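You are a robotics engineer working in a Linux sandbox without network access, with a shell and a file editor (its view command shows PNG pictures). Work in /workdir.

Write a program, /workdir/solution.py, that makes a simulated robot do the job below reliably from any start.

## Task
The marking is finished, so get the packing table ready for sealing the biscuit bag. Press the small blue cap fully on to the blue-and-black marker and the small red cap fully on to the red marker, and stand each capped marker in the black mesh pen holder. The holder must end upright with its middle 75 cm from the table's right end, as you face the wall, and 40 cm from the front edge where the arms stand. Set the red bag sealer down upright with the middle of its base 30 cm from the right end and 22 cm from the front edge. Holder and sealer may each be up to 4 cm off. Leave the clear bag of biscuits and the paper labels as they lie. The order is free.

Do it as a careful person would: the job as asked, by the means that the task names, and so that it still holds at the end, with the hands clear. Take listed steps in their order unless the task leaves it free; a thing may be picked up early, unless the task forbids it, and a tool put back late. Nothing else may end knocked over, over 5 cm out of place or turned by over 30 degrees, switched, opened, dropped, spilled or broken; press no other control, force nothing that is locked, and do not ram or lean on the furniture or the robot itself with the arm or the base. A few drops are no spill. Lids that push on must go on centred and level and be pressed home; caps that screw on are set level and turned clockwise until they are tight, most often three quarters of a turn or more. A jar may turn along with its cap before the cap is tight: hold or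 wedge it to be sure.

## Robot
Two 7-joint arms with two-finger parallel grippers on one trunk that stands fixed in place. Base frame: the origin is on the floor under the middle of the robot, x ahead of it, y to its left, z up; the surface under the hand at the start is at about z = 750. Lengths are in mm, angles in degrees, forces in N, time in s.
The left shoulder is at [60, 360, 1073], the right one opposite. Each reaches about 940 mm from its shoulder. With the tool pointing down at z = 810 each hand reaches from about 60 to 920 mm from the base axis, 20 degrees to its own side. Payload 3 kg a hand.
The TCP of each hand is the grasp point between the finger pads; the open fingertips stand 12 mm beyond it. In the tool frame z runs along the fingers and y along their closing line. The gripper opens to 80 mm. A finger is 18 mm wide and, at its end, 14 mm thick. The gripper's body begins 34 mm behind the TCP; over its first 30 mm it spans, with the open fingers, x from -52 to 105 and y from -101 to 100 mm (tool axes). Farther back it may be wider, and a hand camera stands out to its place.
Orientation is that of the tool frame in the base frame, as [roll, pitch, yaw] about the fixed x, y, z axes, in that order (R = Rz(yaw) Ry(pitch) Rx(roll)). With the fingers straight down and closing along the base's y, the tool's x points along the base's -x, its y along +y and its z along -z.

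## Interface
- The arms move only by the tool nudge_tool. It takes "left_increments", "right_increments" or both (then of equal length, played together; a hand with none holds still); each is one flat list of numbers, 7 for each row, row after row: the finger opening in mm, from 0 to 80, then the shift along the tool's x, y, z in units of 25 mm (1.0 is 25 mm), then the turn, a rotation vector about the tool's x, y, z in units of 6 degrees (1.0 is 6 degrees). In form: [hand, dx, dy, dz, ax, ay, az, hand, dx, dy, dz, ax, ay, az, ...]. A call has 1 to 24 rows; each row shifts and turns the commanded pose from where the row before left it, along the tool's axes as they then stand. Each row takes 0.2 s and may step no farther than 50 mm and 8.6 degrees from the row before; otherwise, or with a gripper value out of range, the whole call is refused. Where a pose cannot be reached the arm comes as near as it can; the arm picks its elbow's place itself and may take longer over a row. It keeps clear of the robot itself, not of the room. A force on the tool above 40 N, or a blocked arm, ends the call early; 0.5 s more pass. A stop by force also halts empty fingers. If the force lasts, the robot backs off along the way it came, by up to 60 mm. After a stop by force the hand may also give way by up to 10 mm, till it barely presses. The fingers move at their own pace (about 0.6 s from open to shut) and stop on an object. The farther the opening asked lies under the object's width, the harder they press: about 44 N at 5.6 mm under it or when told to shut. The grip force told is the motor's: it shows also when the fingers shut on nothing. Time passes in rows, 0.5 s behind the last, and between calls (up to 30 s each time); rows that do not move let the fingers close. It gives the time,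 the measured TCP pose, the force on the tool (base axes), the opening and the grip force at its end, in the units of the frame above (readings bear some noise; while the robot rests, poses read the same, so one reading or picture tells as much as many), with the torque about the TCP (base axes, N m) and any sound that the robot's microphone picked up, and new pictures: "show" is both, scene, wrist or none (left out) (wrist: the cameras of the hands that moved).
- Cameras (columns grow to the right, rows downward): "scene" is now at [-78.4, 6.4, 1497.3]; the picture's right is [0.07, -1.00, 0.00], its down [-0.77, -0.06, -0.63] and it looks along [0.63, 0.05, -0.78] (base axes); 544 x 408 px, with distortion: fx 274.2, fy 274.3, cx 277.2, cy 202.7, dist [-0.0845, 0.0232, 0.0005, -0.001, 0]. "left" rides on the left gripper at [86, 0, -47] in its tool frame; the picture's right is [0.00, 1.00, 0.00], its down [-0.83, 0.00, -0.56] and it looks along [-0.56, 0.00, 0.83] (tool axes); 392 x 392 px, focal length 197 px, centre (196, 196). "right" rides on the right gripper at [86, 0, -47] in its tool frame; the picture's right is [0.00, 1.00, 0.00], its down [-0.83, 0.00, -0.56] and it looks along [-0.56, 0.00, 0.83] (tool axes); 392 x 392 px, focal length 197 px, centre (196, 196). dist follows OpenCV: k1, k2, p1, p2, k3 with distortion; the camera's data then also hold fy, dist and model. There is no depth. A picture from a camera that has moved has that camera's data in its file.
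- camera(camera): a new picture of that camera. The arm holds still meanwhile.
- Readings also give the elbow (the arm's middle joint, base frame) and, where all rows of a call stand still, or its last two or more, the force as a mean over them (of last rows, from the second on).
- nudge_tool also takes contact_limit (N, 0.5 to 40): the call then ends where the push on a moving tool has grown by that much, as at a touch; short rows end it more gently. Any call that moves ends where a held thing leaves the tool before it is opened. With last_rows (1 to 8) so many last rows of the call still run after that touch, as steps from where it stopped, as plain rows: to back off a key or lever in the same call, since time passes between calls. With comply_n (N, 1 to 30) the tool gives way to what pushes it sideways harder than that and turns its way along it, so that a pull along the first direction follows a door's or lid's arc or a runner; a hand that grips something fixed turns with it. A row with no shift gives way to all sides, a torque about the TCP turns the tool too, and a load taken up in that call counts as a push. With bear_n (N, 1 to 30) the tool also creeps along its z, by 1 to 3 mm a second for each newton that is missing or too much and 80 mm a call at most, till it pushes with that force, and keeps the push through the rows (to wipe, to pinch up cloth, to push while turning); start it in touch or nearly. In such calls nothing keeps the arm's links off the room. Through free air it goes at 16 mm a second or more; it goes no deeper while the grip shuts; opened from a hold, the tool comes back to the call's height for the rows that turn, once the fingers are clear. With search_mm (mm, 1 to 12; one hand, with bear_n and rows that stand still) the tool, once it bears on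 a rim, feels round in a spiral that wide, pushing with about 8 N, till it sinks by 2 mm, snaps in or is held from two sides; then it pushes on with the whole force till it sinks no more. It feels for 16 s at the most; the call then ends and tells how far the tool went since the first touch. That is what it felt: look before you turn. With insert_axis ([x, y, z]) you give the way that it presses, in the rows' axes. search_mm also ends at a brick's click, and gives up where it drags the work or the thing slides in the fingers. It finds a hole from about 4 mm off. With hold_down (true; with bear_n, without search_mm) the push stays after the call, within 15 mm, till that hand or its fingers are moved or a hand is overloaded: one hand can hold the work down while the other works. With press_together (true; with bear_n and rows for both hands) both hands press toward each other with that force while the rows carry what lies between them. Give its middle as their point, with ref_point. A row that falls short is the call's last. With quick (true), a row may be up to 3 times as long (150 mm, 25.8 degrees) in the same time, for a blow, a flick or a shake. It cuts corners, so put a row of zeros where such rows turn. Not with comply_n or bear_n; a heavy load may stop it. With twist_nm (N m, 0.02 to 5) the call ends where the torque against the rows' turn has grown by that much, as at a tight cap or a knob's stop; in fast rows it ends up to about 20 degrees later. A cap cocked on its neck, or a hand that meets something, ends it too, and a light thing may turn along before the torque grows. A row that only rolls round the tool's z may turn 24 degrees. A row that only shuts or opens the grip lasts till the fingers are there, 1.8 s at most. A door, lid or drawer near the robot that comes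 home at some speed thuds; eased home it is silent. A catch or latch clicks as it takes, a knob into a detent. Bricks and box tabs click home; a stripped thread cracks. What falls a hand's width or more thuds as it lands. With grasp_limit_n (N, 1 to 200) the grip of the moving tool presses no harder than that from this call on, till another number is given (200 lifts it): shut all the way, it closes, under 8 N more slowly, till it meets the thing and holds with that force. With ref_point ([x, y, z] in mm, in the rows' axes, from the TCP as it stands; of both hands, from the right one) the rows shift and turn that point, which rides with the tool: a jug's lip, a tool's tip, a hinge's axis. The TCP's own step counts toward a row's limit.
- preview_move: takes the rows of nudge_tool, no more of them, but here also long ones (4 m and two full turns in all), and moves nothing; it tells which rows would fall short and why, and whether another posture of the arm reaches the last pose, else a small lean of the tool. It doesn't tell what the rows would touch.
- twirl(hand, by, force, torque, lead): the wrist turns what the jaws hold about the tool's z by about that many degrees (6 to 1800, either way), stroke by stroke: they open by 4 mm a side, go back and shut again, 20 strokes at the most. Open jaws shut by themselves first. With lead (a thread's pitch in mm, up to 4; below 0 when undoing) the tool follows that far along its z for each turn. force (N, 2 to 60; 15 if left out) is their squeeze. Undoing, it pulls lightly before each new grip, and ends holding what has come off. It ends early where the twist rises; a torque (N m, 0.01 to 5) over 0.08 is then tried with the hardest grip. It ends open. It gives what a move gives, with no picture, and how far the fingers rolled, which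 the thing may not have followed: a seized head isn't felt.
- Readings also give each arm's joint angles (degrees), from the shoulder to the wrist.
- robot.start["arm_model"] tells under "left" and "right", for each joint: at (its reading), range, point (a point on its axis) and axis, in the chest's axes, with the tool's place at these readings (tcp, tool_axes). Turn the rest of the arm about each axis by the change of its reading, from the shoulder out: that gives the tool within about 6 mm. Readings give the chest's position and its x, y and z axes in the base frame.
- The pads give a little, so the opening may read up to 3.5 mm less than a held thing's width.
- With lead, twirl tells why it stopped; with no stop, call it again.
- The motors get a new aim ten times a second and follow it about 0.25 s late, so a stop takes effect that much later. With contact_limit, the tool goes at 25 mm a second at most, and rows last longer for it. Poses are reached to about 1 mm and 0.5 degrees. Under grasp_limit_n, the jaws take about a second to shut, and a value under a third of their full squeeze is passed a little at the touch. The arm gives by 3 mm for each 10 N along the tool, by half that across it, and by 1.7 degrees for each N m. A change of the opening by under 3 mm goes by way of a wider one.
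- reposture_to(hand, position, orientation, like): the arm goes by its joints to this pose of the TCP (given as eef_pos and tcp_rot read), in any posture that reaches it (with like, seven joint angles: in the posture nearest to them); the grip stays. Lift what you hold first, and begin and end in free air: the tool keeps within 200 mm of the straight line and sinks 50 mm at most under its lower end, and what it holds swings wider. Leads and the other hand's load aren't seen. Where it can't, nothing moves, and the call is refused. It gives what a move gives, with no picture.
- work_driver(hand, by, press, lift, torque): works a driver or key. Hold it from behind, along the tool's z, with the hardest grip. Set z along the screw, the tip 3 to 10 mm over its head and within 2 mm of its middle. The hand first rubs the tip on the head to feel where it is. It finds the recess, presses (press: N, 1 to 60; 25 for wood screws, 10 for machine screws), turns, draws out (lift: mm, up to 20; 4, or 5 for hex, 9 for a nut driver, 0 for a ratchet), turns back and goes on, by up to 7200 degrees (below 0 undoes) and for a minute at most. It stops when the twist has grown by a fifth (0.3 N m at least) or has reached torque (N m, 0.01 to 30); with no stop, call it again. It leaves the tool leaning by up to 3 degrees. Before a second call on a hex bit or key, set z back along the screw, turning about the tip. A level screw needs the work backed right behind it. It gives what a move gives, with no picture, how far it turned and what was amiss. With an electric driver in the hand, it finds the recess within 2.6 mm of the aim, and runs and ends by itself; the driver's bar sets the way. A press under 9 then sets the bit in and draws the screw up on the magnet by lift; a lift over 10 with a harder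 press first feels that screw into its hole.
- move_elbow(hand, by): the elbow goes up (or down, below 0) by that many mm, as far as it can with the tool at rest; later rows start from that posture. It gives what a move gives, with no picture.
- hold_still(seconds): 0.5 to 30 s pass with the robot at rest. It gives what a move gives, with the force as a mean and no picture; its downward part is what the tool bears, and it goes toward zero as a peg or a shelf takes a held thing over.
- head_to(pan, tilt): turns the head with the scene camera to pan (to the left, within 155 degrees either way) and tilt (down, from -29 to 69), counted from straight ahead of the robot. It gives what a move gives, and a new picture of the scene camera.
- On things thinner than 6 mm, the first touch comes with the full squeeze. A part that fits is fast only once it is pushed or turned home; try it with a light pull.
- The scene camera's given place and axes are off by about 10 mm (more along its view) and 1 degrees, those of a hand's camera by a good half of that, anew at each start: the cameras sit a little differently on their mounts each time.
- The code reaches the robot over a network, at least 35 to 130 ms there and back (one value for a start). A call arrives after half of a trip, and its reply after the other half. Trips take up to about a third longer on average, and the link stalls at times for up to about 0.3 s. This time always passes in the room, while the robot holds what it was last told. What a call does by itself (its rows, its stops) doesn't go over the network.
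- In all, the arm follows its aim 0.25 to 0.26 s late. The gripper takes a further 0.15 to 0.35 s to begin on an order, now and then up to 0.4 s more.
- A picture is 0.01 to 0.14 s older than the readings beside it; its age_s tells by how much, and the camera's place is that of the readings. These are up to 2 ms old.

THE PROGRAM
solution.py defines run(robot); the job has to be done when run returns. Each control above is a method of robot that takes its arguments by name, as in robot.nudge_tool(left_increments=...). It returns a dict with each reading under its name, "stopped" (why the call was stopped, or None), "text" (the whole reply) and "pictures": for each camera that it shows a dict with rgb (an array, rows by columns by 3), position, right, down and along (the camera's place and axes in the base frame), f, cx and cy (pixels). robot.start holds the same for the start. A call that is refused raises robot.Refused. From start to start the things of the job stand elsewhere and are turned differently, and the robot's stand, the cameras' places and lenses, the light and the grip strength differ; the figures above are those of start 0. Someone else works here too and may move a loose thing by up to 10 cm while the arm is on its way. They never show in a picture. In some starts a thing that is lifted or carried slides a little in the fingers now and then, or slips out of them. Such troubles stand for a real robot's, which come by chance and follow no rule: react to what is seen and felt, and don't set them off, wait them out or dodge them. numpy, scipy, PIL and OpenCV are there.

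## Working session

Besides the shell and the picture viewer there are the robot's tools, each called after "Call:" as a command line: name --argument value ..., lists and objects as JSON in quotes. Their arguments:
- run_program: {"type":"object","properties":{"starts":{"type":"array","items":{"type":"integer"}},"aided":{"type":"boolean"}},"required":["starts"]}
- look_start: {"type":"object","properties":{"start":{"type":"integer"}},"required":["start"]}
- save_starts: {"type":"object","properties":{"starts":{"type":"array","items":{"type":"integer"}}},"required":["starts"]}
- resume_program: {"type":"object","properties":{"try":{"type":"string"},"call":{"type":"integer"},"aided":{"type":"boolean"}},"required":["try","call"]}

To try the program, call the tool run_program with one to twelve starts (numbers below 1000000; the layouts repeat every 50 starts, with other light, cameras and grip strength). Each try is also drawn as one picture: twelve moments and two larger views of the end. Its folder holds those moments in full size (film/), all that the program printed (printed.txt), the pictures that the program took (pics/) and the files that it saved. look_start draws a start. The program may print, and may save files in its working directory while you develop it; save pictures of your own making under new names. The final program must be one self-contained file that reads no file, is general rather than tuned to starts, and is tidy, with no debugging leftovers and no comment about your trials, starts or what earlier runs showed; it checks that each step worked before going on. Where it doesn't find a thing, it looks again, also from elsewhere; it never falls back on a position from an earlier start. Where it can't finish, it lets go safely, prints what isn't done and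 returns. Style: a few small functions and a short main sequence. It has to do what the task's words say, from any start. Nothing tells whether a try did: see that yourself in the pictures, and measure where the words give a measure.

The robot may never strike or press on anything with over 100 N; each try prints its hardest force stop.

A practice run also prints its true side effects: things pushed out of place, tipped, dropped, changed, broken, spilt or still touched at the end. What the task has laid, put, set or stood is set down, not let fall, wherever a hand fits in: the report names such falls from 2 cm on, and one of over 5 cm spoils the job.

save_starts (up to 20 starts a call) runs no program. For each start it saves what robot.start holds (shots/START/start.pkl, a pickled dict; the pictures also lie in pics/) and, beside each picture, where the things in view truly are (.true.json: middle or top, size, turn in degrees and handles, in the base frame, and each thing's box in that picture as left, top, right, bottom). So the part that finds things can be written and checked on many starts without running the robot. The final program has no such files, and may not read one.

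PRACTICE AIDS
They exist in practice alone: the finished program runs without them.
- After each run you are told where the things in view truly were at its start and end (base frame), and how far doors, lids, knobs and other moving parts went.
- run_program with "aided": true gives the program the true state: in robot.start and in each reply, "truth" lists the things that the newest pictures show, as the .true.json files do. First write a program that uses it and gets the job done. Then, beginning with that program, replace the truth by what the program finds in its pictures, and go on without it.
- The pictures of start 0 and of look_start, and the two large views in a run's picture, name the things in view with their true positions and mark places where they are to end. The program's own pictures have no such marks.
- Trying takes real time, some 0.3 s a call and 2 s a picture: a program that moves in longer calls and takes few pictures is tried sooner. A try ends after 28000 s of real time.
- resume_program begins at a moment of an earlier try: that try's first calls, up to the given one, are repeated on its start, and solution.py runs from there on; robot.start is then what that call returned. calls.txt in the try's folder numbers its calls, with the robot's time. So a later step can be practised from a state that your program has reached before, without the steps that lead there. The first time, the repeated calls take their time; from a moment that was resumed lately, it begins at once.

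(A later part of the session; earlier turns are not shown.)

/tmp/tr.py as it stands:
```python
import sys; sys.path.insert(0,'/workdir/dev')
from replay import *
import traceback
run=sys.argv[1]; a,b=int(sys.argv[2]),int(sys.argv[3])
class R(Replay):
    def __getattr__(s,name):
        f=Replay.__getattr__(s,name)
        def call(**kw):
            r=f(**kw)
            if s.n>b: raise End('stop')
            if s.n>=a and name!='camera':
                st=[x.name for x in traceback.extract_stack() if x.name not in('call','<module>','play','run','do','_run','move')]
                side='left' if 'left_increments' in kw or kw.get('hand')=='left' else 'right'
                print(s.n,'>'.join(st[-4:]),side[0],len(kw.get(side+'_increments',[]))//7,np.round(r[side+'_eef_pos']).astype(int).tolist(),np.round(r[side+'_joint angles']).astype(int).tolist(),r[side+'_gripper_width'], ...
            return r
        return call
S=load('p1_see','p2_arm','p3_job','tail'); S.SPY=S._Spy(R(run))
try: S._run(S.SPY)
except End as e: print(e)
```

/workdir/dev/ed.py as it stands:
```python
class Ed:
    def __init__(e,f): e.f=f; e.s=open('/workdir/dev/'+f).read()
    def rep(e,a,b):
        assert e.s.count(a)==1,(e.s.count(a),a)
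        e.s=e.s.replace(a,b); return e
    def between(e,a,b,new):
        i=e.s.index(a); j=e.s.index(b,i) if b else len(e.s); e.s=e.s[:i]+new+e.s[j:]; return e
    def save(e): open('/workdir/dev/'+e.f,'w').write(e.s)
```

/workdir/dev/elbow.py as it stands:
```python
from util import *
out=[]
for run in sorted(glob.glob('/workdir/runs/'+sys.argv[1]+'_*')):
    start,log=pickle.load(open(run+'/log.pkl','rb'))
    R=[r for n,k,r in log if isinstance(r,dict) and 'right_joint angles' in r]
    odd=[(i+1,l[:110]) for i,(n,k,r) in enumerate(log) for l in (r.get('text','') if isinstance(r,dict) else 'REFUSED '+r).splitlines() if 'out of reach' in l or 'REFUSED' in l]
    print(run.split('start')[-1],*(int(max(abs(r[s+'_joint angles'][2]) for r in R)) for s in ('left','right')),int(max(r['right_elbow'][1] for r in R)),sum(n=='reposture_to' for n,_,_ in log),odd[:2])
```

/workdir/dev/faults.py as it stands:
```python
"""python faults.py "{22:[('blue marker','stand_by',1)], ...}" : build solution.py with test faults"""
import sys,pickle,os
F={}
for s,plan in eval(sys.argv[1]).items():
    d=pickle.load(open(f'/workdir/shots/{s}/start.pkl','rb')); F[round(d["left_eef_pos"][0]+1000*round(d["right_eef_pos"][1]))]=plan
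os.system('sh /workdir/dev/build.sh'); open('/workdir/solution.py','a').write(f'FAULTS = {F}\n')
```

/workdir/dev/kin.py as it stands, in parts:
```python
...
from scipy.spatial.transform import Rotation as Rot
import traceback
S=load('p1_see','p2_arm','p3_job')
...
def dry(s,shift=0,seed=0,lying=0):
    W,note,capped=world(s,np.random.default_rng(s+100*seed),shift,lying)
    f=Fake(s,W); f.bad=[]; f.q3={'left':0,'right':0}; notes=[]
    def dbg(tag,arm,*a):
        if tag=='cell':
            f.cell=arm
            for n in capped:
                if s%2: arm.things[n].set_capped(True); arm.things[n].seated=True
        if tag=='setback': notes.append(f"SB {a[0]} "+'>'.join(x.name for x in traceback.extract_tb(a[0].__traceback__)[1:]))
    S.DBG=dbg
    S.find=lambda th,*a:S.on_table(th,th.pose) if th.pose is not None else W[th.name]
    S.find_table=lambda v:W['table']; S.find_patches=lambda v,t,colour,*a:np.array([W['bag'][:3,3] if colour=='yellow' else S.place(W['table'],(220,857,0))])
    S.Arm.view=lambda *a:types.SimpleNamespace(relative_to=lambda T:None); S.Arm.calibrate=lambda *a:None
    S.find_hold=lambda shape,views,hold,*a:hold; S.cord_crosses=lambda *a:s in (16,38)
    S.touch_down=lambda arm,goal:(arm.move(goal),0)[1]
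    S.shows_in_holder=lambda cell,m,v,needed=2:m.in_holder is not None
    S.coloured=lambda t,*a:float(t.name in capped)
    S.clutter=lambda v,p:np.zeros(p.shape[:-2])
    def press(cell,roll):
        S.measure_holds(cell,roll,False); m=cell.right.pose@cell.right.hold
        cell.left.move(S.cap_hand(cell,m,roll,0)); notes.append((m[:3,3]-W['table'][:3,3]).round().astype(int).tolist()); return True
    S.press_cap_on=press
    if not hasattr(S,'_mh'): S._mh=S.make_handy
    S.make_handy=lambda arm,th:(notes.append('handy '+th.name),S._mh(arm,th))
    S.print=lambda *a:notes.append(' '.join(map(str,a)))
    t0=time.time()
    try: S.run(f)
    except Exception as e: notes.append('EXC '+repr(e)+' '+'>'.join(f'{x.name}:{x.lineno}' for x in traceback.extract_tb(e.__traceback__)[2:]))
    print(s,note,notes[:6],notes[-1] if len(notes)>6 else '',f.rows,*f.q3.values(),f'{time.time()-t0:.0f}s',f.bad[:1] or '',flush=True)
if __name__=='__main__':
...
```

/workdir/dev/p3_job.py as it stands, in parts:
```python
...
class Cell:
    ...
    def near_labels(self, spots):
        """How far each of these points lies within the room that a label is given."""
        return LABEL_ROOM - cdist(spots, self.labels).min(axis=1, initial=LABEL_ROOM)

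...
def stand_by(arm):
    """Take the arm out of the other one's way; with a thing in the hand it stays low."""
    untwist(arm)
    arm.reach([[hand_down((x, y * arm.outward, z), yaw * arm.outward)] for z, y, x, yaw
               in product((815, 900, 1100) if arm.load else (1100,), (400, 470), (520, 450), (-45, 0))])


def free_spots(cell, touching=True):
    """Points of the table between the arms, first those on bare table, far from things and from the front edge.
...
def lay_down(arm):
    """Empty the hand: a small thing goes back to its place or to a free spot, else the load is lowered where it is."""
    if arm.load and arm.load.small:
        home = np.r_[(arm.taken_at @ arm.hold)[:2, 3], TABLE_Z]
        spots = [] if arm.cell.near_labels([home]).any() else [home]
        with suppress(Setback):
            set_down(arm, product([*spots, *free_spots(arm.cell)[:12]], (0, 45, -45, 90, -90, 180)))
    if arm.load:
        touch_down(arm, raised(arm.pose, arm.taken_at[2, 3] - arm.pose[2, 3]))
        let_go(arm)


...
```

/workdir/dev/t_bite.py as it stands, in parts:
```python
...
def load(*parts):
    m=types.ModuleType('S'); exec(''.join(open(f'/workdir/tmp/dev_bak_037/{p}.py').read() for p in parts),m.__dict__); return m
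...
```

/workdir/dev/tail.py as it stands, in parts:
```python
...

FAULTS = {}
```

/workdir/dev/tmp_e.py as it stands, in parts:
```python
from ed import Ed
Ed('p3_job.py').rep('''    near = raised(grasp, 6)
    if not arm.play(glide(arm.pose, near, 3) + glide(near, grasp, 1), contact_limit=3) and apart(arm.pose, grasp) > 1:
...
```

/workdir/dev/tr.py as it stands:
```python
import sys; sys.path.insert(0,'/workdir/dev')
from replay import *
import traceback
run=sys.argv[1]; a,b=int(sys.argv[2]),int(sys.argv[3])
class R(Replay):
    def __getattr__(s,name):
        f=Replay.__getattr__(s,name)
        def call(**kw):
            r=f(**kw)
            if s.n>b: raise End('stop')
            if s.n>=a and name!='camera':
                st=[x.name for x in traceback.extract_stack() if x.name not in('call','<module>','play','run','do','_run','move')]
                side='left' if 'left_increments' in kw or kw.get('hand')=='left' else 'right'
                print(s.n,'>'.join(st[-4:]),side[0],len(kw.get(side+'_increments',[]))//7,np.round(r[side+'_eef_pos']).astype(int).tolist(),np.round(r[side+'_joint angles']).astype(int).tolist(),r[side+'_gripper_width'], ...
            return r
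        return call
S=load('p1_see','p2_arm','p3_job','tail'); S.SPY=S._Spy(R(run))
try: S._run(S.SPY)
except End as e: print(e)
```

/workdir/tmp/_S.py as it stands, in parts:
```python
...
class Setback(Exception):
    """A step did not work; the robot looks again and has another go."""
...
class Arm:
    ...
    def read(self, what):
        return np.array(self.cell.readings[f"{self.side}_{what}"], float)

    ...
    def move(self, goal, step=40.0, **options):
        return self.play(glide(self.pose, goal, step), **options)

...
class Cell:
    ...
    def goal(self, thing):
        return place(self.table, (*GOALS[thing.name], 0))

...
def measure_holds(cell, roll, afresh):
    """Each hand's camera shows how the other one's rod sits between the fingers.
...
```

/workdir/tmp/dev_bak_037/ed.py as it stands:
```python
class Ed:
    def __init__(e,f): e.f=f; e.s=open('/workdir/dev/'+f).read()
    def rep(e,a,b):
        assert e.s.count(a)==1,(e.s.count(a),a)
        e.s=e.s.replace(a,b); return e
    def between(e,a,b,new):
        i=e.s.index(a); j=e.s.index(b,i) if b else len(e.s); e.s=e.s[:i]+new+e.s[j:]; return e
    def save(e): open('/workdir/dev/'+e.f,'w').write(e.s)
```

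Call:
run_program --starts '[240,210,227,234,209,216,206,214]'

```text
start 240: the program ran to its end; ended at 289 s after 141 calls; force stops 0; side effects: none; picture: runs/044_start240/film.png
truly, at the start (base frame, mm): mesh pen holder middle [661.0, 257.0, 796.0], turned 71.0 degrees; packing table top [690.0, 0.0, 750.0], turned -90.0 degrees; blue marker pen middle [405.0, 80.0, 755.0], turned -90.0 degrees; red marker pen middle [535.0, -250.0, 755.0], turned -90.0 degrees; bag sealer middle [780.0, -207.0, 789.0], turned -13.0 degrees; sealer arm middle [712.0, -191.0, 919.0], turned to 0.1 degrees (shut 0.0, open 70.0); sticky label middle [569.0, 187.0, 752.0], turned -59.0 degrees; backing paper middle [569.0, 187.0, 750.0], turned -59.0 degrees; blue marker cap middle [600.0, 100.0, 763.0], turned -90.0 degrees; red marker cap middle [570.0, -200.0, 763.0], turned -90.0 degrees; pillow biscuit middle [544.0, -106.0, 755.0], turned -102.0 degrees; pillow biscuit middle [540.0, -34.0, 767.0], turned 23.0 degrees; chocolate tart middle [560.0, -82.0, 766.0], turned -33.0 degrees; chocolate tart middle [554.0, -32.0, 756.0], turned -72.0 degrees; pillow biscuit middle [509.0, -29.0, 755.0], turned -69.0 degrees; pillow biscuit middle [527.0, -35.0, 755.0], turned 16.0 degrees
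truly, at the end (base frame, mm): mesh pen holder middle [748.0, 80.0, 796.0], turned 71.0 degrees; packing table top [690.0, 0.0, 750.0], turned -90.0 degrees; blue marker pen middle [731.0, 114.0, 818.0], turned 142.0 degrees; red marker pen middle [713.0, 63.0, 818.0], turned -32.0 degrees; bag sealer middle [578.0, -369.0, 789.0], turned -13.0 degrees; sealer arm middle [510.0, -353.0, 919.0], turned to 0.2 degrees (shut 0.0, open 70.0); sticky label middle [569.0, 187.0, 752.0], turned -59.0 degrees; blue marker cap middle [724.0, 128.0, 871.0], turned -102.0 degrees; red marker cap middle [699.0, 56.0, 872.0], turned -102.0 degrees; chocolate tart middle [560.0, -82.0, 766.0], turned -33.0 degrees; pillow biscuit middle [544.0, -106.0, 755.0], turned -102.0 degrees; pillow biscuit middle [584.0, -70.0, 755.0], turned -60.0 degrees; pillow biscuit middle [534.0, -56.0, 765.0], turned 32.0 degrees; pillow biscuit middle [534.0, -67.0, 755.0], turned -3.0 degrees; pillow biscuit middle [554.0, -60.0, 755.0], turned 20.0 degrees; pillow biscuit middle [572.0, -55.0, 755.0], turned -2.0 degrees
truly, parts that move: sealer arm turns from 0 (shut) to 70 (open) degrees: 0.1 at the start, -0 to 0.2 on the way, 0.2 at the end; sealer switch pin slides from 0 (shut) to 5 (open) mm: -0 at the start, -0 to -0 on the way, -0 at the end
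The table is ready.
calls 141 pics 30 cpu 29

start 210: the program ran to its end; ended at 297 s after 150 calls; force stops 0; side effects: none; picture: runs/044_start210/film.png
truly, at the start (base frame, mm): mesh pen holder middle [615.0, 324.0, 796.0], turned -117.0 degrees; packing table top [640.0, 50.0, 750.0], turned -90.0 degrees; blue marker pen middle [355.0, 130.0, 755.0], turned -90.0 degrees; red marker pen middle [485.0, -200.0, 755.0], turned -90.0 degrees; bag sealer middle [687.0, -262.0, 789.0], turned -68.0 degrees; sealer arm middle [661.0, -197.0, 920.0], turned to 0.1 degrees (shut 0.0, open 70.0); red marker cap middle [520.0, -150.0, 763.0], turned -90.0 degrees; sticky label middle [520.0, 237.0, 752.0], turned -59.0 degrees; chocolate tart middle [510.0, -32.0, 766.0], turned -33.0 degrees; pillow biscuit middle [494.0, -56.0, 755.0], turned -102.0 degrees; blue marker cap middle [550.0, 150.0, 763.0], turned -90.0 degrees; pillow biscuit middle [484.0, -6.0, 765.0], turned 32.0 degrees; pillow biscuit middle [534.0, -20.0, 755.0], turned -60.0 degrees; pillow biscuit middle [484.0, -17.0, 755.0], turned -3.0 degrees; pillow biscuit middle [504.0, -10.0, 755.0], turned 20.0 degrees; pillow biscuit middle [490.0, 16.0, 767.0], turned 23.0 degrees
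truly, at the end (base frame, mm): mesh pen holder middle [701.0, 130.0, 796.0], turned -118.0 degrees; packing table top [640.0, 50.0, 750.0], turned -90.0 degrees; blue marker pen middle [690.0, 167.0, 818.0], turned 169.0 degrees; red marker pen middle [665.0, 119.0, 818.0], turned -5.0 degrees; bag sealer middle [523.0, -332.0, 789.0], turned -69.0 degrees; sealer arm middle [497.0, -267.0, 920.0], turned to -0.0 degrees (shut 0.0, open 70.0); blue marker cap middle [684.0, 182.0, 871.0], turned -82.0 degrees; sticky label middle [520.0, 237.0, 752.0], turned -59.0 degrees; sealer timer dial middle [569.0, -451.0, 780.0], turned to 77.1 degrees (shut 0.0, open 270.0); pillow biscuit middle [490.0, 16.0, 767.0], turned 23.0 degrees; pillow biscuit middle [459.0, 21.0, 755.0], turned -69.0 degrees; chocolate tart middle [504.0, 18.0, 756.0], turned -72.0 degrees; pillow biscuit middle [477.0, 15.0, 755.0], turned 16.0 degrees; pillow biscuit middle [484.0, -6.0, 765.0], turned 32.0 degrees; chocolate tart middle [510.0, -32.0, 766.0], turned -33.0 degrees
truly, parts that move: sealer arm turns from 0 (shut) to 70 (open) degrees: 0.1 at the start, -0 to 0.1 on the way, -0 at the end; sealer timer dial turns from 0 (shut) to 270 (open) degrees: 77.1 at the start, 77.1 to 77.1 on the way, 77.1 at the end
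The table is ready.
calls 150 pics 30 cpu 27

start 227: the program ran to its end; ended at 291 s after 148 calls; force stops 0; side effects: none; picture: runs/044_start227/film.png
truly, at the start (base frame, mm): mesh pen holder middle [611.0, 333.0, 796.0], turned -154.0 degrees; packing table top [640.0, 100.0, 750.0], turned -90.0 degrees; blue marker pen middle [355.0, 180.0, 755.0], turned -90.0 degrees; red marker pen middle [485.0, -150.0, 755.0], turned -90.0 degrees; bag sealer middle [670.0, -178.0, 789.0], turned -60.0 degrees; sealer arm middle [635.0, -117.0, 920.0], turned to 0.1 degrees (shut 0.0, open 70.0); red marker cap middle [520.0, -100.0, 763.0], turned -90.0 degrees; sticky label middle [519.0, 287.0, 752.0], turned -59.0 degrees; backing paper middle [519.0, 287.0, 750.0], turned -59.0 degrees; chocolate tart middle [510.0, 18.0, 766.0], turned -33.0 degrees; blue marker cap middle [550.0, 200.0, 763.0], turned -90.0 degrees; pillow biscuit middle [494.0, -6.0, 755.0], turned -102.0 degrees; pillow biscuit middle [484.0, 44.0, 765.0], turned 32.0 degrees; pillow biscuit middle [514.0, 27.0, 755.0], turned 17.0 degrees; pillow biscuit middle [534.0, 30.0, 755.0], turned -60.0 degrees; pillow biscuit middle [484.0, 33.0, 755.0], turned -3.0 degrees
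truly, at the end (base frame, mm): mesh pen holder middle [704.0, 184.0, 796.0], turned -154.0 degrees; packing table top [640.0, 100.0, 750.0], turned -90.0 degrees; blue marker pen middle [668.0, 197.0, 818.0], turned -165.0 degrees; red marker pen middle [691.0, 146.0, 818.0], turned -38.0 degrees; bag sealer middle [529.0, -276.0, 789.0], turned -60.0 degrees; sealer arm middle [495.0, -215.0, 919.0], turned to 0.2 degrees (shut 0.0, open 70.0); blue marker cap middle [653.0, 201.0, 872.0], turned -58.0 degrees; red marker cap middle [687.0, 134.0, 873.0], turned -70.0 degrees; sticky label middle [519.0, 287.0, 752.0], turned -59.0 degrees; sealer timer dial middle [593.0, -387.0, 780.0], turned to 77.1 degrees (shut 0.0, open 270.0); pillow biscuit middle [490.0, 66.0, 767.0], turned 23.0 degrees; pillow biscuit middle [459.0, 71.0, 755.0], turned -69.0 degrees; chocolate tart middle [504.0, 68.0, 756.0], turned -72.0 degrees; pillow biscuit middle [477.0, 65.0, 755.0], turned 16.0 degrees; pillow biscuit middle [484.0, 44.0, 765.0], turned 32.0 degrees; pillow biscuit middle [482.0, 50.0, 755.0], turned 27.0 degrees
truly, parts that move: sealer arm turns from 0 (shut) to 70 (open) degrees: 0.1 at the start, -0 to 0.2 on the way, 0.2 at the end; sealer timer dial turns from 0 (shut) to 270 (open) degrees: 77.1 at the start, 77.1 to 77.1 on the way, 77.1 at the end
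The table is ready.
calls 148 pics 30 cpu 32

start 234: the program ran to its end; ended at 270 s after 141 calls; force stops 0; side effects: none; picture: runs/044_start234/film.png
truly, at the start (base frame, mm): mesh pen holder middle [589.0, 162.0, 796.0], turned -180.0 degrees; packing table top [640.0, 0.0, 750.0], turned -90.0 degrees; blue marker pen middle [355.0, 80.0, 755.0], turned -90.0 degrees; red marker pen middle [485.0, -250.0, 755.0], turned -90.0 degrees; bag sealer middle [673.0, -337.0, 789.0], turned -73.0 degrees; sealer arm middle [653.0, -270.0, 919.0], turned to 0.1 degrees (shut 0.0, open 70.0); blue marker cap middle [550.0, 100.0, 763.0], turned -90.0 degrees; sticky label middle [519.0, 187.0, 752.0], turned -59.0 degrees; backing paper middle [519.0, 187.0, 750.0], turned -59.0 degrees; red marker cap middle [520.0, -200.0, 763.0], turned -90.0 degrees; pillow biscuit middle [490.0, -34.0, 767.0], turned 23.0 degrees; chocolate tart middle [510.0, -82.0, 766.0], turned -33.0 degrees; chocolate tart middle [504.0, -32.0, 756.0], turned -72.0 degrees; pillow biscuit middle [494.0, -106.0, 755.0], turned -102.0 degrees; pillow biscuit middle [459.0, -29.0, 755.0], turned -69.0 degrees; pillow biscuit middle [477.0, -35.0, 755.0], turned 16.0 degrees
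truly, at the end (base frame, mm): mesh pen holder middle [698.0, 87.0, 796.0], turned -179.0 degrees; packing table top [640.0, 0.0, 750.0], turned -90.0 degrees; blue marker pen middle [671.0, 60.0, 818.0], turned 163.0 degrees; red marker pen middle [670.0, 114.0, 818.0], turned -17.0 degrees; bag sealer middle [519.0, -365.0, 789.0], turned -74.0 degrees; sealer arm middle [499.0, -297.0, 920.0], turned to -0.0 degrees (shut 0.0, open 70.0); sticky label middle [519.0, 187.0, 752.0], turned -59.0 degrees; blue marker cap middle [660.0, 49.0, 872.0], turned -80.0 degrees; chocolate tart middle [510.0, -82.0, 766.0], turned -33.0 degrees; pillow biscuit middle [494.0, -106.0, 755.0], turned -102.0 degrees; pillow biscuit middle [534.0, -70.0, 755.0], turned -60.0 degrees; biscuit bag middle [557.0, -49.0, 755.0]; pillow biscuit middle [522.0, -55.0, 755.0], turned -2.0 degrees; pillow biscuit middle [537.0, -46.0, 755.0], turned -52.0 degrees; pillow biscuit middle [484.0, -56.0, 765.0], turned 32.0 degrees; pillow biscuit middle [504.0, -60.0, 755.0], turned 20.0 degrees
truly, parts that move: sealer arm turns from 0 (shut) to 70 (open) degrees: 0.1 at the start, 0 to 0.1 on the way, -0 at the end; sealer switch pin slides from 0 (shut) to 5 (open) mm: -0 at the start, -0 to -0 on the way, -0 at the end; sealer timer dial turns from 0 (shut) to 270 (open) degrees: 77.1 at the start, 77.1 to 77.1 on the way, 77.1 at the end
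The table is ready.
calls 141 pics 30 cpu 28

start 209: the program ran to its end; ended at 280 s after 140 calls; force stops 0; side effects: none; picture: runs/044_start209/film.png
truly, at the start (base frame, mm): mesh pen holder middle [670.0, 146.0, 796.0], turned 164.0 degrees; packing table top [690.0, 50.0, 750.0], turned -90.0 degrees; blue marker pen middle [405.0, 130.0, 755.0], turned -90.0 degrees; red marker pen middle [535.0, -200.0, 755.0], turned -90.0 degrees; bag sealer middle [657.0, -326.0, 789.0], turned 160.0 degrees; sealer arm middle [723.0, -351.0, 919.0], turned to 0.1 degrees (shut 0.0, open 70.0); sealer timer dial middle [537.0, -281.0, 780.0], turned to 77.1 degrees (shut 0.0, open 270.0); red marker cap middle [570.0, -150.0, 763.0], turned -90.0 degrees; pillow biscuit middle [544.0, -56.0, 755.0], turned -102.0 degrees; chocolate tart middle [560.0, -32.0, 766.0], turned -33.0 degrees; pillow biscuit middle [549.0, -36.0, 755.0], turned -68.0 degrees; pillow biscuit middle [534.0, -6.0, 765.0], turned 32.0 degrees; pillow biscuit middle [584.0, -20.0, 755.0], turned -60.0 degrees; pillow biscuit middle [534.0, -17.0, 755.0], turned -3.0 degrees; pillow biscuit middle [554.0, -10.0, 755.0], turned 20.0 degrees; pillow biscuit middle [572.0, -5.0, 755.0], turned -2.0 degrees
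truly, at the end (base frame, mm): mesh pen holder middle [750.0, 133.0, 796.0], turned 164.0 degrees; packing table top [690.0, 50.0, 750.0], turned -90.0 degrees; blue marker pen middle [732.0, 167.0, 818.0], turned 178.0 degrees; red marker pen middle [716.0, 114.0, 818.0], turned -34.0 degrees; bag sealer middle [569.0, -320.0, 789.0], turned 160.0 degrees; sealer arm middle [635.0, -344.0, 920.0], turned to -0.0 degrees (shut 0.0, open 70.0); blue marker cap middle [724.0, 179.0, 872.0], turned -69.0 degrees; sticky label middle [570.0, 237.0, 752.0], turned -59.0 degrees; red marker cap middle [703.0, 107.0, 872.0], turned -81.0 degrees; sealer timer dial middle [449.0, -276.0, 780.0], turned to 77.1 degrees (shut 0.0, open 270.0); pillow biscuit middle [540.0, 16.0, 767.0], turned 23.0 degrees; pillow biscuit middle [544.0, -56.0, 755.0], turned -102.0 degrees; pillow biscuit middle [509.0, 21.0, 755.0], turned -69.0 degrees; chocolate tart middle [560.0, -32.0, 766.0], turned -33.0 degrees; pillow biscuit middle [527.0, 15.0, 755.0], turned 16.0 degrees; chocolate tart middle [554.0, 18.0, 756.0], turned -72.0 degrees
truly, parts that move: sealer arm turns from 0 (shut) to 70 (open) degrees: 0.1 at the start, -0 to 0.7 on the way, -0 at the end; sealer timer dial turns from 0 (shut) to 270 (open) degrees: 77.1 at the start, 77.1 to 77.1 on the way, 77.1 at the end; sealer switch pin slides from 0 (shut) to 5 (open) mm: -0 at the start, -0 to -0 on the way, -0 at the end
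The table is ready.
calls 140 pics 30 cpu 35

start 216: the program ran to its end; ended at 300 s after 151 calls; force stops 0; side effects: none; picture: runs/044_start216/film.png
truly, at the start (base frame, mm): mesh pen holder middle [676.0, 265.0, 796.0], turned 175.0 degrees; packing table top [690.0, 50.0, 750.0], turned -90.0 degrees; blue marker pen middle [404.0, 128.0, 755.0], turned -87.0 degrees; red marker pen middle [535.0, -200.0, 755.0], turned -90.0 degrees; bag sealer middle [808.0, -167.0, 789.0], turned 6.0 degrees; sealer arm middle [738.0, -175.0, 919.0], turned to 0.1 degrees (shut 0.0, open 70.0); blue marker cap middle [600.0, 150.0, 763.0], turned -90.0 degrees; sticky label middle [570.0, 237.0, 752.0], turned -59.0 degrees; red marker cap middle [570.0, -150.0, 763.0], turned -90.0 degrees; pillow biscuit middle [540.0, 16.0, 767.0], turned 23.0 degrees; pillow biscuit middle [509.0, 20.0, 755.0], turned -70.0 degrees; pillow biscuit middle [527.0, 15.0, 755.0], turned 16.0 degrees; chocolate tart middle [554.0, 18.0, 756.0], turned -72.0 degrees; pillow biscuit middle [534.0, -6.0, 765.0], turned 32.0 degrees; chocolate tart middle [560.0, -32.0, 766.0], turned -32.0 degrees; pillow biscuit middle [544.0, -56.0, 755.0], turned -102.0 degrees
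truly, at the end (base frame, mm): mesh pen holder middle [750.0, 135.0, 796.0], turned 175.0 degrees; packing table top [690.0, 50.0, 750.0], turned -90.0 degrees; blue marker pen middle [720.0, 109.0, 818.0], turned 158.0 degrees; red marker pen middle [725.0, 165.0, 818.0], turned -28.0 degrees; bag sealer middle [565.0, -318.0, 789.0], turned 7.0 degrees; sealer arm middle [495.0, -326.0, 920.0], turned to -0.0 degrees (shut 0.0, open 70.0); red marker cap middle [715.0, 176.0, 872.0], turned -67.0 degrees; sealer timer dial middle [693.0, -303.0, 780.0], turned to 77.1 degrees (shut 0.0, open 270.0); sticky label middle [570.0, 237.0, 752.0], turned -59.0 degrees; blue marker cap middle [709.0, 101.0, 872.0], turned -88.0 degrees; pillow biscuit middle [576.0, -52.0, 755.0], turned -10.0 degrees; pillow biscuit middle [538.0, 17.0, 763.0], turned 13.0 degrees; pillow biscuit middle [544.0, -58.0, 755.0], turned -112.0 degrees; pillow biscuit middle [509.0, 21.0, 755.0], turned -76.0 degrees; pillow biscuit middle [558.0, -44.0, 756.0], turned -74.0 degrees; pillow biscuit middle [579.0, -35.0, 757.0], turned 7.0 degrees
truly, parts that move: sealer arm turns from 0 (shut) to 70 (open) degrees: 0.1 at the start, -0 to 0.1 on the way, -0 at the end; sealer timer dial turns from 0 (shut) to 270 (open) degrees: 77.1 at the start, 77.1 to 77.1 on the way, 77.1 at the end
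The table is ready.
calls 151 pics 30 cpu 32

start 206: the program ran to its end; ended at 295 s after 146 calls; force stops 0; side effects: none; picture: runs/044_start206/film.png
truly, at the start (base frame, mm): mesh pen holder middle [608.0, 336.0, 796.0], turned -108.0 degrees; packing table top [640.0, 50.0, 750.0], turned -90.0 degrees; blue marker pen middle [355.0, 130.0, 755.0], turned -90.0 degrees; red marker pen middle [485.0, -200.0, 755.0], turned -90.0 degrees; bag sealer middle [729.0, -262.0, 789.0], turned -30.0 degrees; sealer arm middle [668.0, -227.0, 919.0], turned to 0.1 degrees (shut 0.0, open 70.0); blue marker cap middle [550.0, 150.0, 763.0], turned -90.0 degrees; sticky label middle [520.0, 237.0, 752.0], turned -59.0 degrees; backing paper middle [520.0, 237.0, 750.0], turned -59.0 degrees; pillow biscuit middle [490.0, 16.0, 767.0], turned 23.0 degrees; chocolate tart middle [504.0, 18.0, 756.0], turned -72.0 degrees; biscuit bag middle [557.0, 1.0, 755.0]; pillow biscuit middle [537.0, 4.0, 755.0], turned -52.0 degrees; chocolate tart middle [510.0, -32.0, 766.0], turned -33.0 degrees; pillow biscuit middle [477.0, 15.0, 755.0], turned 16.0 degrees; pillow biscuit middle [522.0, -5.0, 755.0], turned -2.0 degrees
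truly, at the end (base frame, mm): mesh pen holder middle [701.0, 136.0, 796.0], turned -108.0 degrees; packing table top [640.0, 50.0, 750.0], turned -90.0 degrees; blue marker pen middle [683.0, 170.0, 818.0], turned 180.0 degrees; red marker pen middle [666.0, 118.0, 818.0], turned -38.0 degrees; bag sealer middle [525.0, -315.0, 789.0], turned -31.0 degrees; sealer arm middle [464.0, -279.0, 920.0], turned to -0.0 degrees (shut 0.0, open 70.0); blue marker cap middle [675.0, 183.0, 872.0], turned -73.0 degrees; sticky label middle [520.0, 237.0, 752.0], turned -59.0 degrees; sealer timer dial middle [635.0, -380.0, 780.0], turned to 77.1 degrees (shut 0.0, open 270.0); pillow biscuit middle [490.0, 16.0, 767.0], turned 23.0 degrees; pillow biscuit middle [459.0, 21.0, 755.0], turned -69.0 degrees; chocolate tart middle [504.0, 18.0, 756.0], turned -72.0 degrees; pillow biscuit middle [477.0, 15.0, 755.0], turned 16.0 degrees; pillow biscuit middle [484.0, -6.0, 765.0], turned 32.0 degrees; chocolate tart middle [510.0, -32.0, 766.0], turned -33.0 degrees; pillow biscuit middle [494.0, -56.0, 755.0], turned -102.0 degrees
truly, parts that move: sealer arm turns from 0 (shut) to 70 (open) degrees: 0.1 at the start, -0 to 0.4 on the way, -0 at the end; sealer timer dial turns from 0 (shut) to 270 (open) degrees: 77.1 at the start, 77.1 to 77.1 on the way, 77.1 at the end
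The table is ready.
calls 146 pics 30 cpu 27

start 214: the program ran to its end; ended at 291 s after 150 calls; force stops 0; side effects: none; picture: runs/044_start214/film.png
truly, at the start (base frame, mm): mesh pen holder middle [654.0, 328.0, 796.0], turned -92.0 degrees; packing table top [690.0, 50.0, 750.0], turned -90.0 degrees; blue marker pen middle [405.0, 130.0, 755.0], turned -90.0 degrees; red marker pen middle [535.0, -200.0, 755.0], turned -90.0 degrees; bag sealer middle [743.0, -309.0, 789.0], turned -43.0 degrees; sealer arm middle [692.0, -261.0, 919.0], turned to 0.1 degrees (shut 0.0, open 70.0); red marker cap middle [570.0, -150.0, 763.0], turned -90.0 degrees; blue marker cap middle [600.0, 150.0, 763.0], turned -90.0 degrees; sticky label middle [570.0, 237.0, 752.0], turned -59.0 degrees; chocolate tart middle [560.0, -32.0, 766.0], turned -33.0 degrees; pillow biscuit middle [544.0, -56.0, 755.0], turned -102.0 degrees; pillow biscuit middle [534.0, -6.0, 765.0], turned 32.0 degrees; pillow biscuit middle [540.0, 16.0, 767.0], turned 23.0 degrees; pillow biscuit middle [534.0, -17.0, 755.0], turned -3.0 degrees; pillow biscuit middle [584.0, -20.0, 755.0], turned -60.0 degrees; pillow biscuit middle [554.0, -10.0, 755.0], turned 20.0 degrees
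truly, at the end (base frame, mm): mesh pen holder middle [751.0, 134.0, 796.0], turned -91.0 degrees; packing table top [690.0, 50.0, 750.0], turned -90.0 degrees; blue marker pen middle [723.0, 107.0, 818.0], turned 142.0 degrees; red marker pen middle [725.0, 161.0, 818.0], turned -15.0 degrees; bag sealer middle [581.0, -327.0, 791.0], turned -44.0 degrees; sealer arm middle [527.0, -277.0, 920.0], turned to -0.0 degrees (shut 0.0, open 70.0); red marker cap middle [714.0, 173.0, 872.0], turned -69.0 degrees; sticky label middle [570.0, 237.0, 752.0], turned -59.0 degrees; blue marker cap middle [713.0, 96.0, 872.0], turned -85.0 degrees; pillow biscuit middle [544.0, -56.0, 755.0], turned -102.0 degrees; chocolate tart middle [560.0, -32.0, 766.0], turned -33.0 degrees; pillow biscuit middle [540.0, 16.0, 767.0], turned 23.0 degrees; pillow biscuit middle [509.0, 21.0, 755.0], turned -69.0 degrees; pillow biscuit middle [527.0, 15.0, 755.0], turned 16.0 degrees; chocolate tart middle [554.0, 18.0, 756.0], turned -72.0 degrees
truly, parts that move: sealer arm turns from 0 (shut) to 70 (open) degrees: 0.1 at the start, -0 to 0.4 on the way, -0 at the end; sealer timer dial turns from 0 (shut) to 270 (open) degrees: 77.1 at the start, 77.1 to 77.1 on the way, 77.1 at the end
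The table is ready.
calls 150 pics 30 cpu 31
```

```bash
cd /workdir/dev; export OMP_NUM_THREADS=1 OPENBLAS_NUM_THREADS=1; python elbow.py 044; python tr.py ../runs/044_start210 56 82 | grep -v 'settle\|set_fingers\|survey' | cut -c1-125
```

```text
206 54 139 -160 2 []
209 70 58 -171 2 []
210 51 141 -158 2 []
214 54 139 -159 1 []
216 49 140 -172 1 []
227 60 141 -135 1 []
234 57 56 -181 1 []
240 41 58 -108 1 []
56 cap_marker>press_cap_on l 4 [511, -251, 871] [15, 54, 44, 100, 14, 5, 21] 9.7 
57 cap_marker>press_cap_on l 1 [511, -250, 871] [15, 54, 44, 100, 14, 5, 21] 9.7 
59 cap_marker r 2 [512, -332, 873] [-80, 32, 69, 143, 24, 37, -122] 26.3 
60 stand_by>untwist>withdraw>reach r 24 [518, -331, 1331] [-132, 20, 141, 97, 0, 96, -16] 26.3 
61 stand_by>untwist>withdraw>reach r 9 [519, -330, 1201] [-130, 24, 141, 118, -15, 82, 17] 26.3 
62 stand_marker>stand_by>untwist>withdraw r 0 [520, -330, 1200] [14, -18, -8, 119, -3, 79, 6] 26.3 
63 stand_marker>stand_by>reach r 9 [521, -397, 1099] [16, -17, -19, 132, -6, 64, -45] 26.3 
64 stand_marker>reach l 13 [655, 117, 986] [7, 18, 17, 111, -18, 45, 23] 9.7 
65 stand_marker>side_look>reach r 11 [649, -98, 1049] [28, 12, -9, 111, 31, 48, -77] 79.9 
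69 stand_marker>touch_down l 24 [663, 116, 891] [8, 28, 16, 111, -25, 36, 28] 9.7 
70 stand_marker>touch_down l 1 [661, 116, 888] [8, 28, 16, 111, -25, 35, 28] 9.7 
71 stand_marker>touch_down l 19 [661, 116, 878] [8, 29, 15, 111, -26, 34, 28] 9.7 stopped in row 10 (left h
73 stand_marker>let_go l 4 [660, 118, 947] [7, 22, 18, 111, -21, 41, 24] 25.7 
76 cap_marker>fetch>stand_by>reach l 12 [520, 401, 1101] [-8, -16, 2, 132, 1, 64, -51] 25.7 
77 fetch>pick>approach>reach r 22 [354, 128, 833] [50, 26, 9, 123, -7, 32, -116] 20.7 
81 cap_marker>fetch>pick r 18 [357, 131, 764] [52, 35, 6, 120, -9, 25, -116] 20.7 
82 cap_marker>fetch>pick r 4 [357, 130, 763] [51, 35, 7, 120, -8, 26, -116] 20.7 
stop
```

View /workdir/runs/044_start216/film.png

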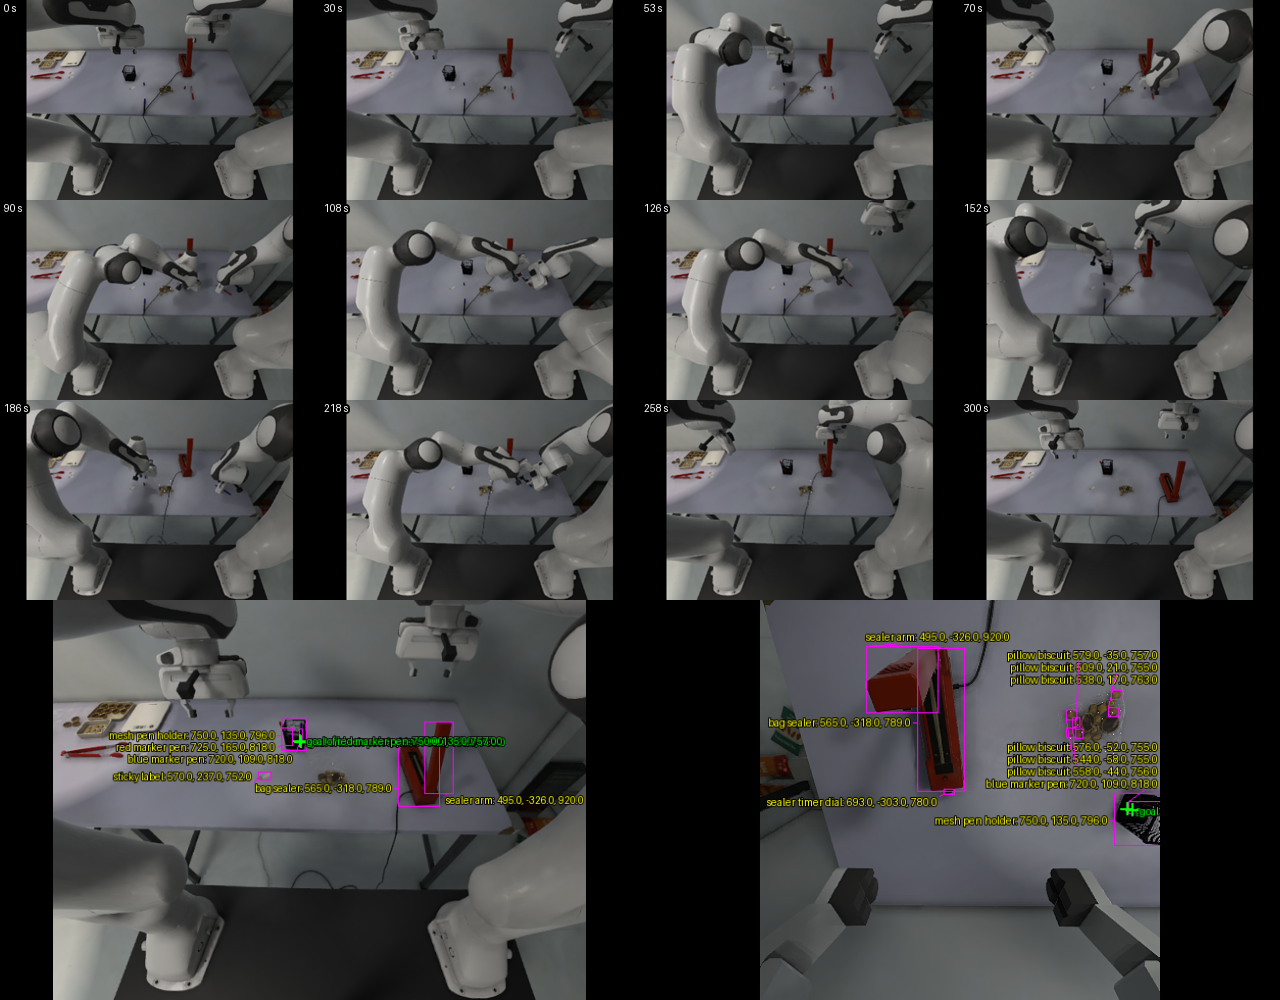

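```bash
cd /workdir/dev && export OMP_NUM_THREADS=1 OPENBLAS_NUM_THREADS=1; python - <<'EOF'
s=open('/workdir/dev/kin.py').read()
s=s.replace("""        S.measure_holds(cell,roll,False); m=""","""        S.measure_holds(cell,roll,False)
        if os.environ.get('BITE') and cell.right.load.name not in bitten:
            bitten.add(cell.right.load.name); raise S.Setback('bite')
        m=""")
s=s.replace("    def press(cell,roll):","""    bitten=set()
    def touch(arm,goal):
        st=[x.name for x in traceback.extract_stack()]
        if st[-2]=='lay_down': notes.append('LOWERED '+arm.load.name)
        elif 'lay_down' in st: notes.append(arm.load.name[0]+arm.load.kind[0]+str((goal[:2,3]-W['table'][:2,3]).round().astype(int).tolist()))
        arm.move(goal); return 0
    S.touch_down=touch
    def press(cell,roll):""").replace("import traceback","import traceback,os")
s=s.replace("""notes.append(f"SB {a[0]} "+""","""str(a[0])=='bite' or notes.append(f"SB {a[0]} "+""").replace("notes[:6],notes[-1] if len(notes)>6","notes[:9],notes[-1] if len(notes)>9")
open('/workdir/dev/kin.py','w').write(s)
EOF
export BITE=1; (python kin.py 0 8 > ../tmp/k0.txt 2>&1 &) ; python kin.py 8 16 > ../tmp/k1.txt 2>&1; sleep 20; cat ../tmp/k0.txt ../tmp/k1.txt | sed "s/'The table is ready.'/ok/; s/'//g; s/, /,/g" | cut -c1-220
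```

```text
0  [LOWERED red cap,rm[185,420],[210,420,85],LOWERED blue cap,bm[55,750],[210,420,85],ok]  1139 61 70 15s 
1  [LOWERED red cap,rm[185,420],[210,420,85],LOWERED blue cap,bm[55,750],[210,420,85],ok]  1171 128 69 12s 
2  [LOWERED red cap,rm[185,420],[180,420,85],LOWERED blue cap,bm[55,750],[180,420,85],ok]  1157 71 63 14s 
3  [LOWERED red cap,rm[185,420],[210,420,85],LOWERED blue cap,bm[55,750],[210,420,85],ok]  1153 127 59 18s 
4  [LOWERED red cap,rm[185,420],[210,420,85],LOWERED blue cap,bm[55,750],[210,420,85],ok]  1181 80 77 16s 
5  [LOWERED red cap,rm[185,420],[210,420,85],LOWERED blue cap,bm[55,750],[210,420,85],ok]  1150 127 64 16s 
6  [LOWERED red cap,rm[185,420],[180,420,85],LOWERED blue cap,bm[55,750],[180,420,85],ok]  1177 129 155 14s 
7  [LOWERED red cap,rm[185,420],[210,420,85],LOWERED blue cap,bm[55,750],[210,420,85],ok]  1170 80 75 14s 
8  [LOWERED red cap,rm[185,420],[210,420,85],LOWERED blue cap,bm[55,750],[210,420,85],ok]  1151 53 55 15s 
9  [LOWERED red cap,rm[167,420],[300,690,85],bc[300,480],bm[55,750],[120,450,85],ok]  1214 69 69 21s 
10  [LOWERED red cap,rm[185,420],[180,420,85],LOWERED blue cap,bm[55,750],[180,420,85],ok]  1170 128 69 16s 
11  [LOWERED red cap,rm[185,420],[180,420,85],LOWERED blue cap,bm[55,750],[180,420,85],ok]  1164 64 69 12s 
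12  [LOWERED red cap,rm[185,420],[150,420,85],LOWERED blue cap,bm[55,750],[150,420,85],ok]  1137 128 57 15s 
13  [LOWERED red cap,rm[185,420],[210,420,85],LOWERED blue cap,bm[55,750],[210,420,85],ok]  1144 49 59 17s 
14  [LOWERED red cap,rm[185,420],[150,420,85],LOWERED blue cap,bm[55,750],[150,420,85],ok]  1171 128 65 15s 
15  [LOWERED red cap,rm[185,420],[210,420,85],LOWERED blue cap,bm[55,750],[210,420,85],ok]  1184 129 79 13s 
```

```bash
cd /workdir/dev && export OMP_NUM_THREADS=1 OPENBLAS_NUM_THREADS=1; python - <<'EOF'
from ed import Ed
e=Ed('p3_job.py')
e.rep('''        spots = [] if arm.cell.near_labels([home]).any() else [home]
''','''        spots = [] if arm.cell.near_labels([home]).any() else [home]
        with suppress(Setback):
            stand_by(arm.other)
''')
e.save()
EOF
export BITE=1; (python kin.py 0 20 > ../tmp/k0.txt 2>&1 &) ; python kin.py 20 40 > ../tmp/k1.txt 2>&1; sleep 30; cat ../tmp/k0.txt ../tmp/k1.txt | sed "s/'The table is ready.'/ok/; s/'//g; s/, /,/g; s/,85\]/]/g; s/rm\[185,420\],//; s/bm\[55,750\],//; s/rc\[220,470\],//" | cut -c1-200
```

```text
0  [[210,420],bc[210,360],[210,420],ok]  1177 53 70 15s 
1  [[210,420],bc[210,390],[210,420],ok]  1225 57 69 15s 
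2  [[180,420],bc[180,390],[180,420],ok]  1218 54 63 15s 
3  [[210,420],bc[180,390],[210,420],ok]  1212 59 59 16s 
4  [[210,420],bc[240,390],[210,420],ok]  1233 55 77 20s 
5  [[210,420],bc[180,360],[210,420],ok]  1215 63 64 16s 
6  [[180,420],bc[210,420],[180,420],ok]  1231 65 155 18s 
7  [[210,420],bc[210,390],[210,420],ok]  1224 55 75 13s 
8  [[210,420],bc[180,390],[210,420],ok]  1212 47 55 19s 
9  [rm[167,420],[300,690],bc[300,450],[120,450],ok]  1259 70 69 24s 
10  [[180,420],bc[210,390],[180,420],ok]  1247 65 69 18s 
11  [[180,420],bc[180,390],[180,420],ok]  1212 57 69 14s 
12  [[150,420],bc[180,390],[150,420],ok]  1203 58 57 17s 
13  [[210,420],bc[150,360],[210,420],ok]  1238 48 61 31s 
14  [[150,420],bc[210,420],[150,420],ok]  1201 64 65 16s 
15  [[210,420],bc[210,360],[210,420],ok]  1239 60 79 14s 
16  [[210,420],bc[210,390],[210,420],ok]  1213 58 61 14s 
17  [[210,420],bc[210,390],[210,420],ok]  1202 54 74 14s 
18  [[210,420],bc[300,390],[210,420],ok]  1194 68 66 11s 
19  [[210,420],bc[210,360],[210,420],ok]  1222 62 80 12s 
20  [[150,420],bc[180,390],[150,420],ok]  1229 63 85 14s 
21  [[210,420],bc[300,420],[210,420],ok]  1217 62 150 16s 
22  [[180,420],bc[210,390],[180,420],ok]  1221 60 80 15s 
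23  [[180,420],bc[210,390],[180,420],ok]  1228 61 84 16s 
24  [[210,420],bc[210,360],[210,420],ok]  1220 67 150 15s 
25  [[210,420],bc[210,390],[210,420],ok]  1214 62 152 16s 
26  [[180,420],bc[180,390],[180,420],ok]  1218 55 59 15s 
27  [[180,390],bc[210,360],[180,390],ok]  1265 141 83 20s 
28  [[180,420],bc[180,390],[180,420],ok]  1218 55 66 17s 
29  [[180,420],bc[210,420],[180,420],ok]  1177 55 61 15s 
30  [[180,420],bc[150,360],[180,420],ok]  1238 66 77 17s 
31  [[270,450],bc[150,360],[270,450],ok]  1230 47 55 28s 
32  [rm[167,420],[150,450],bc[300,450],[150,450],ok]  1299 72 39 24s 
33  [[210,420],bc[210,390],[210,420],ok]  1205 61 57 16s 
34  [[180,420],LOWERED blue cap,[180,420],ok]  1215 127 81 15s 
35  [[180,420],bc[210,360],[180,420],ok]  1196 58 59 15s 
36  [[270,450],LOWERED blue cap,[270,450],ok]  1164 40 52 19s [(left,array([ 670.,-149., 770.]),array([40.,74.,-1.,42., 1.,63.,-0.]),fetch)]
37  [[210,420],LOWERED blue cap,[210,420],ok]  1189 58 55 27s 
38  [[210,420],LOWERED blue cap,[210,420],ok]  1231 127 76 16s 
39  [[210,420],LOWERED blue cap,[210,420],ok]  1161 45 55 14s 
```

```bash
cd /workdir/dev && export OMP_NUM_THREADS=1 OPENBLAS_NUM_THREADS=1; python - <<'EOF'
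from ed import Ed
e=Ed('p3_job.py')
e.rep('''        spots = [] if arm.cell.near_labels([home]).any() else [home]
''','''        spots = sorted([home, *free_spots(arm.cell)], key=lambda spot: arm.cell.near_labels([spot])[0])
''')
e.rep('product([*spots, *free_spots(arm.cell)[:12]], (0,','product(spots, (0,')
e.save()
EOF
export BITE=1; (python kin.py 31 36 > ../tmp/k0.txt 2>&1 &) ; python kin.py 36 40 > ../tmp/k1.txt 2>&1; sleep 30; cat ../tmp/k0.txt ../tmp/k1.txt | sed "s/'The table is ready.'/ok/; s/'//g; s/, /,/g; s/,85\]/]/g; s/rm\[185,420\],//; s/bm\[55,750\],//; s/rc\[220,470\],//" | cut -c1-200; unset BITE
(python kin.py 0 20 100 1 > ../tmp/k0.txt 2>&1 &) ; python kin.py 20 40 100 1 1 > ../tmp/k1.txt 2>&1; sleep 10; cat ../tmp/k0.txt ../tmp/k1.txt | grep -c ready;  cat ../tmp/k0.txt ../tmp/k1.txt | grep 'SB\|LOW\|EXC\|Not\|array' | sed "s/'The table is ready.'/ok/; s/'//g; s/, /,/g; s/,85\]/]/g" | cut -c1-260
```

```text
31  [[270,450],bc[180,390],[270,450],ok]  1200 47 55 17s 
32  [rm[167,420],[150,450],bc[300,450],[150,450],ok]  1299 72 39 24s 
33  [[210,420],bc[210,390],[210,420],ok]  1205 61 57 16s 
34  [[180,420],bc[270,480],[180,420],ok]  1212 59 81 18s 
35  [[180,420],bc[210,360],[180,420],ok]  1196 58 59 16s 
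36  [[270,450],bc[250,770],[270,450],ok]  1164 40 52 20s 
37  [[210,420],bc[180,390],[210,420],ok]  1206 52 55 22s 
38  [[210,420],bc[270,450],[210,420],ok]  1229 57 76 17s 
39  [[210,420],bc[250,770],[210,420],ok]  1162 45 55 17s 
Still running in the background as job /tmp/bash_jobs.1000/d8269e32aae4 (pid 10311).
```

```bash
cd /workdir; tail -n +10 /tmp/bash_jobs.1000/d8269e32aae4/stdout; cat tmp/k0.txt tmp/k1.txt | awk '{print $1, $NF}' | tr '\n' ' '
```

```text
40
21 red marker [222. 350.] -74 {np.str_(red marker)} [handy red marker,[210,420],ok]  584 57 28 91s [(left,array([679.,171.,929.]),array([  29.,  23., -11., 119.,-126.,  26.,-199.]),let_go)]
25 red marker [139. 457.] -79 {np.str_(red marker)} [handy red marker,[210,420],ok]  602 60 27 87s [(left,array([681.,172.,947.]),array([  25.,  21.,  -8., 119.,-130.,  23.,-200.]),let_go)]
34 red cap [143. 467.] 109  [handy red cap,rm[185,420],[180,420],[180,420],ok]  881 147 149 23s [(left,array([ 505.,-312., 768.]),array([ 55., 77., 19., 42.,-56., 66.,-76.]),fetch)]
35 red marker [267. 363.] 66 {np.str_(red marker)} [handy red marker,SB no clear way for the right arm do>stand_marker>side_look>reach>plan,rm[122,399],[180,420],ok]  909 61 31 79s 
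38 blue cap [268. 694.] -49  [[210,420],handy blue cap,bm[55,750],SB no clear way for the right arm do>cap_marker>fetch>stand_by>reach>plan,handy blue cap,bm[55,750],[210,420],ok]  1292 123 153 71s [(right,array([ 510.,-310., 854.]),array([ 33., 12.,-14.,148.,
39 red marker [194. 359.] -87 {np.str_(red marker)} [handy red marker,SB no clear way for the right arm do>stand_marker>side_look>reach>plan,rm[152,462],[210,420],ok]  834 33 29 86s [(left,array([ 561.,-252., 766.]),array([ 50., 77., 18., 42.,-54., 70.,-70.]),
0 9s 1 8s 2 6s 3 7s 4 8s 5 9s 6 8s 7 8s 8 8s 9 7s 10 8s 11 7s 12 9s 13 9s 14 7s 15 7s 16 9s 17 7s 18 7s 19 7s 20 9s 21 'let_go')] 22 37s 23 6s 24 13s 25 'let_go')] 26 4s 27 8s 28 9s 29 7s 30 11s 31 7s 32 18s 33 25s 34 'fetch')] 35 79s 36 39s 37 10s 38 'withdraw')] 39 'fetch')] 
```

```bash
cd /workdir/dev && python - <<'EOF'
from ed import Ed
e=Ed('tail.py')
e.rep('''FAULTS = {}''','''_bite = bite


def bite(hold):
    if SPY.faults and SPY.faults[0][:2] == ("bite", SPY.cell.right.load.name):
        print("FAULT", SPY.faults.pop(0))
        return 0
    if _bite(hold) < 3:
        print("bite", round(_bite(hold), 1))
    return _bite(hold)


FAULTS = {}''')
e.save()
EOF
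python faults.py "{11:[('bite','red marker',0),('bite','blue marker',0)], 18:[('blue cap','meet',0.9)], 24:[('blue marker','meet',1)]}"
```

```text
(no output)
```

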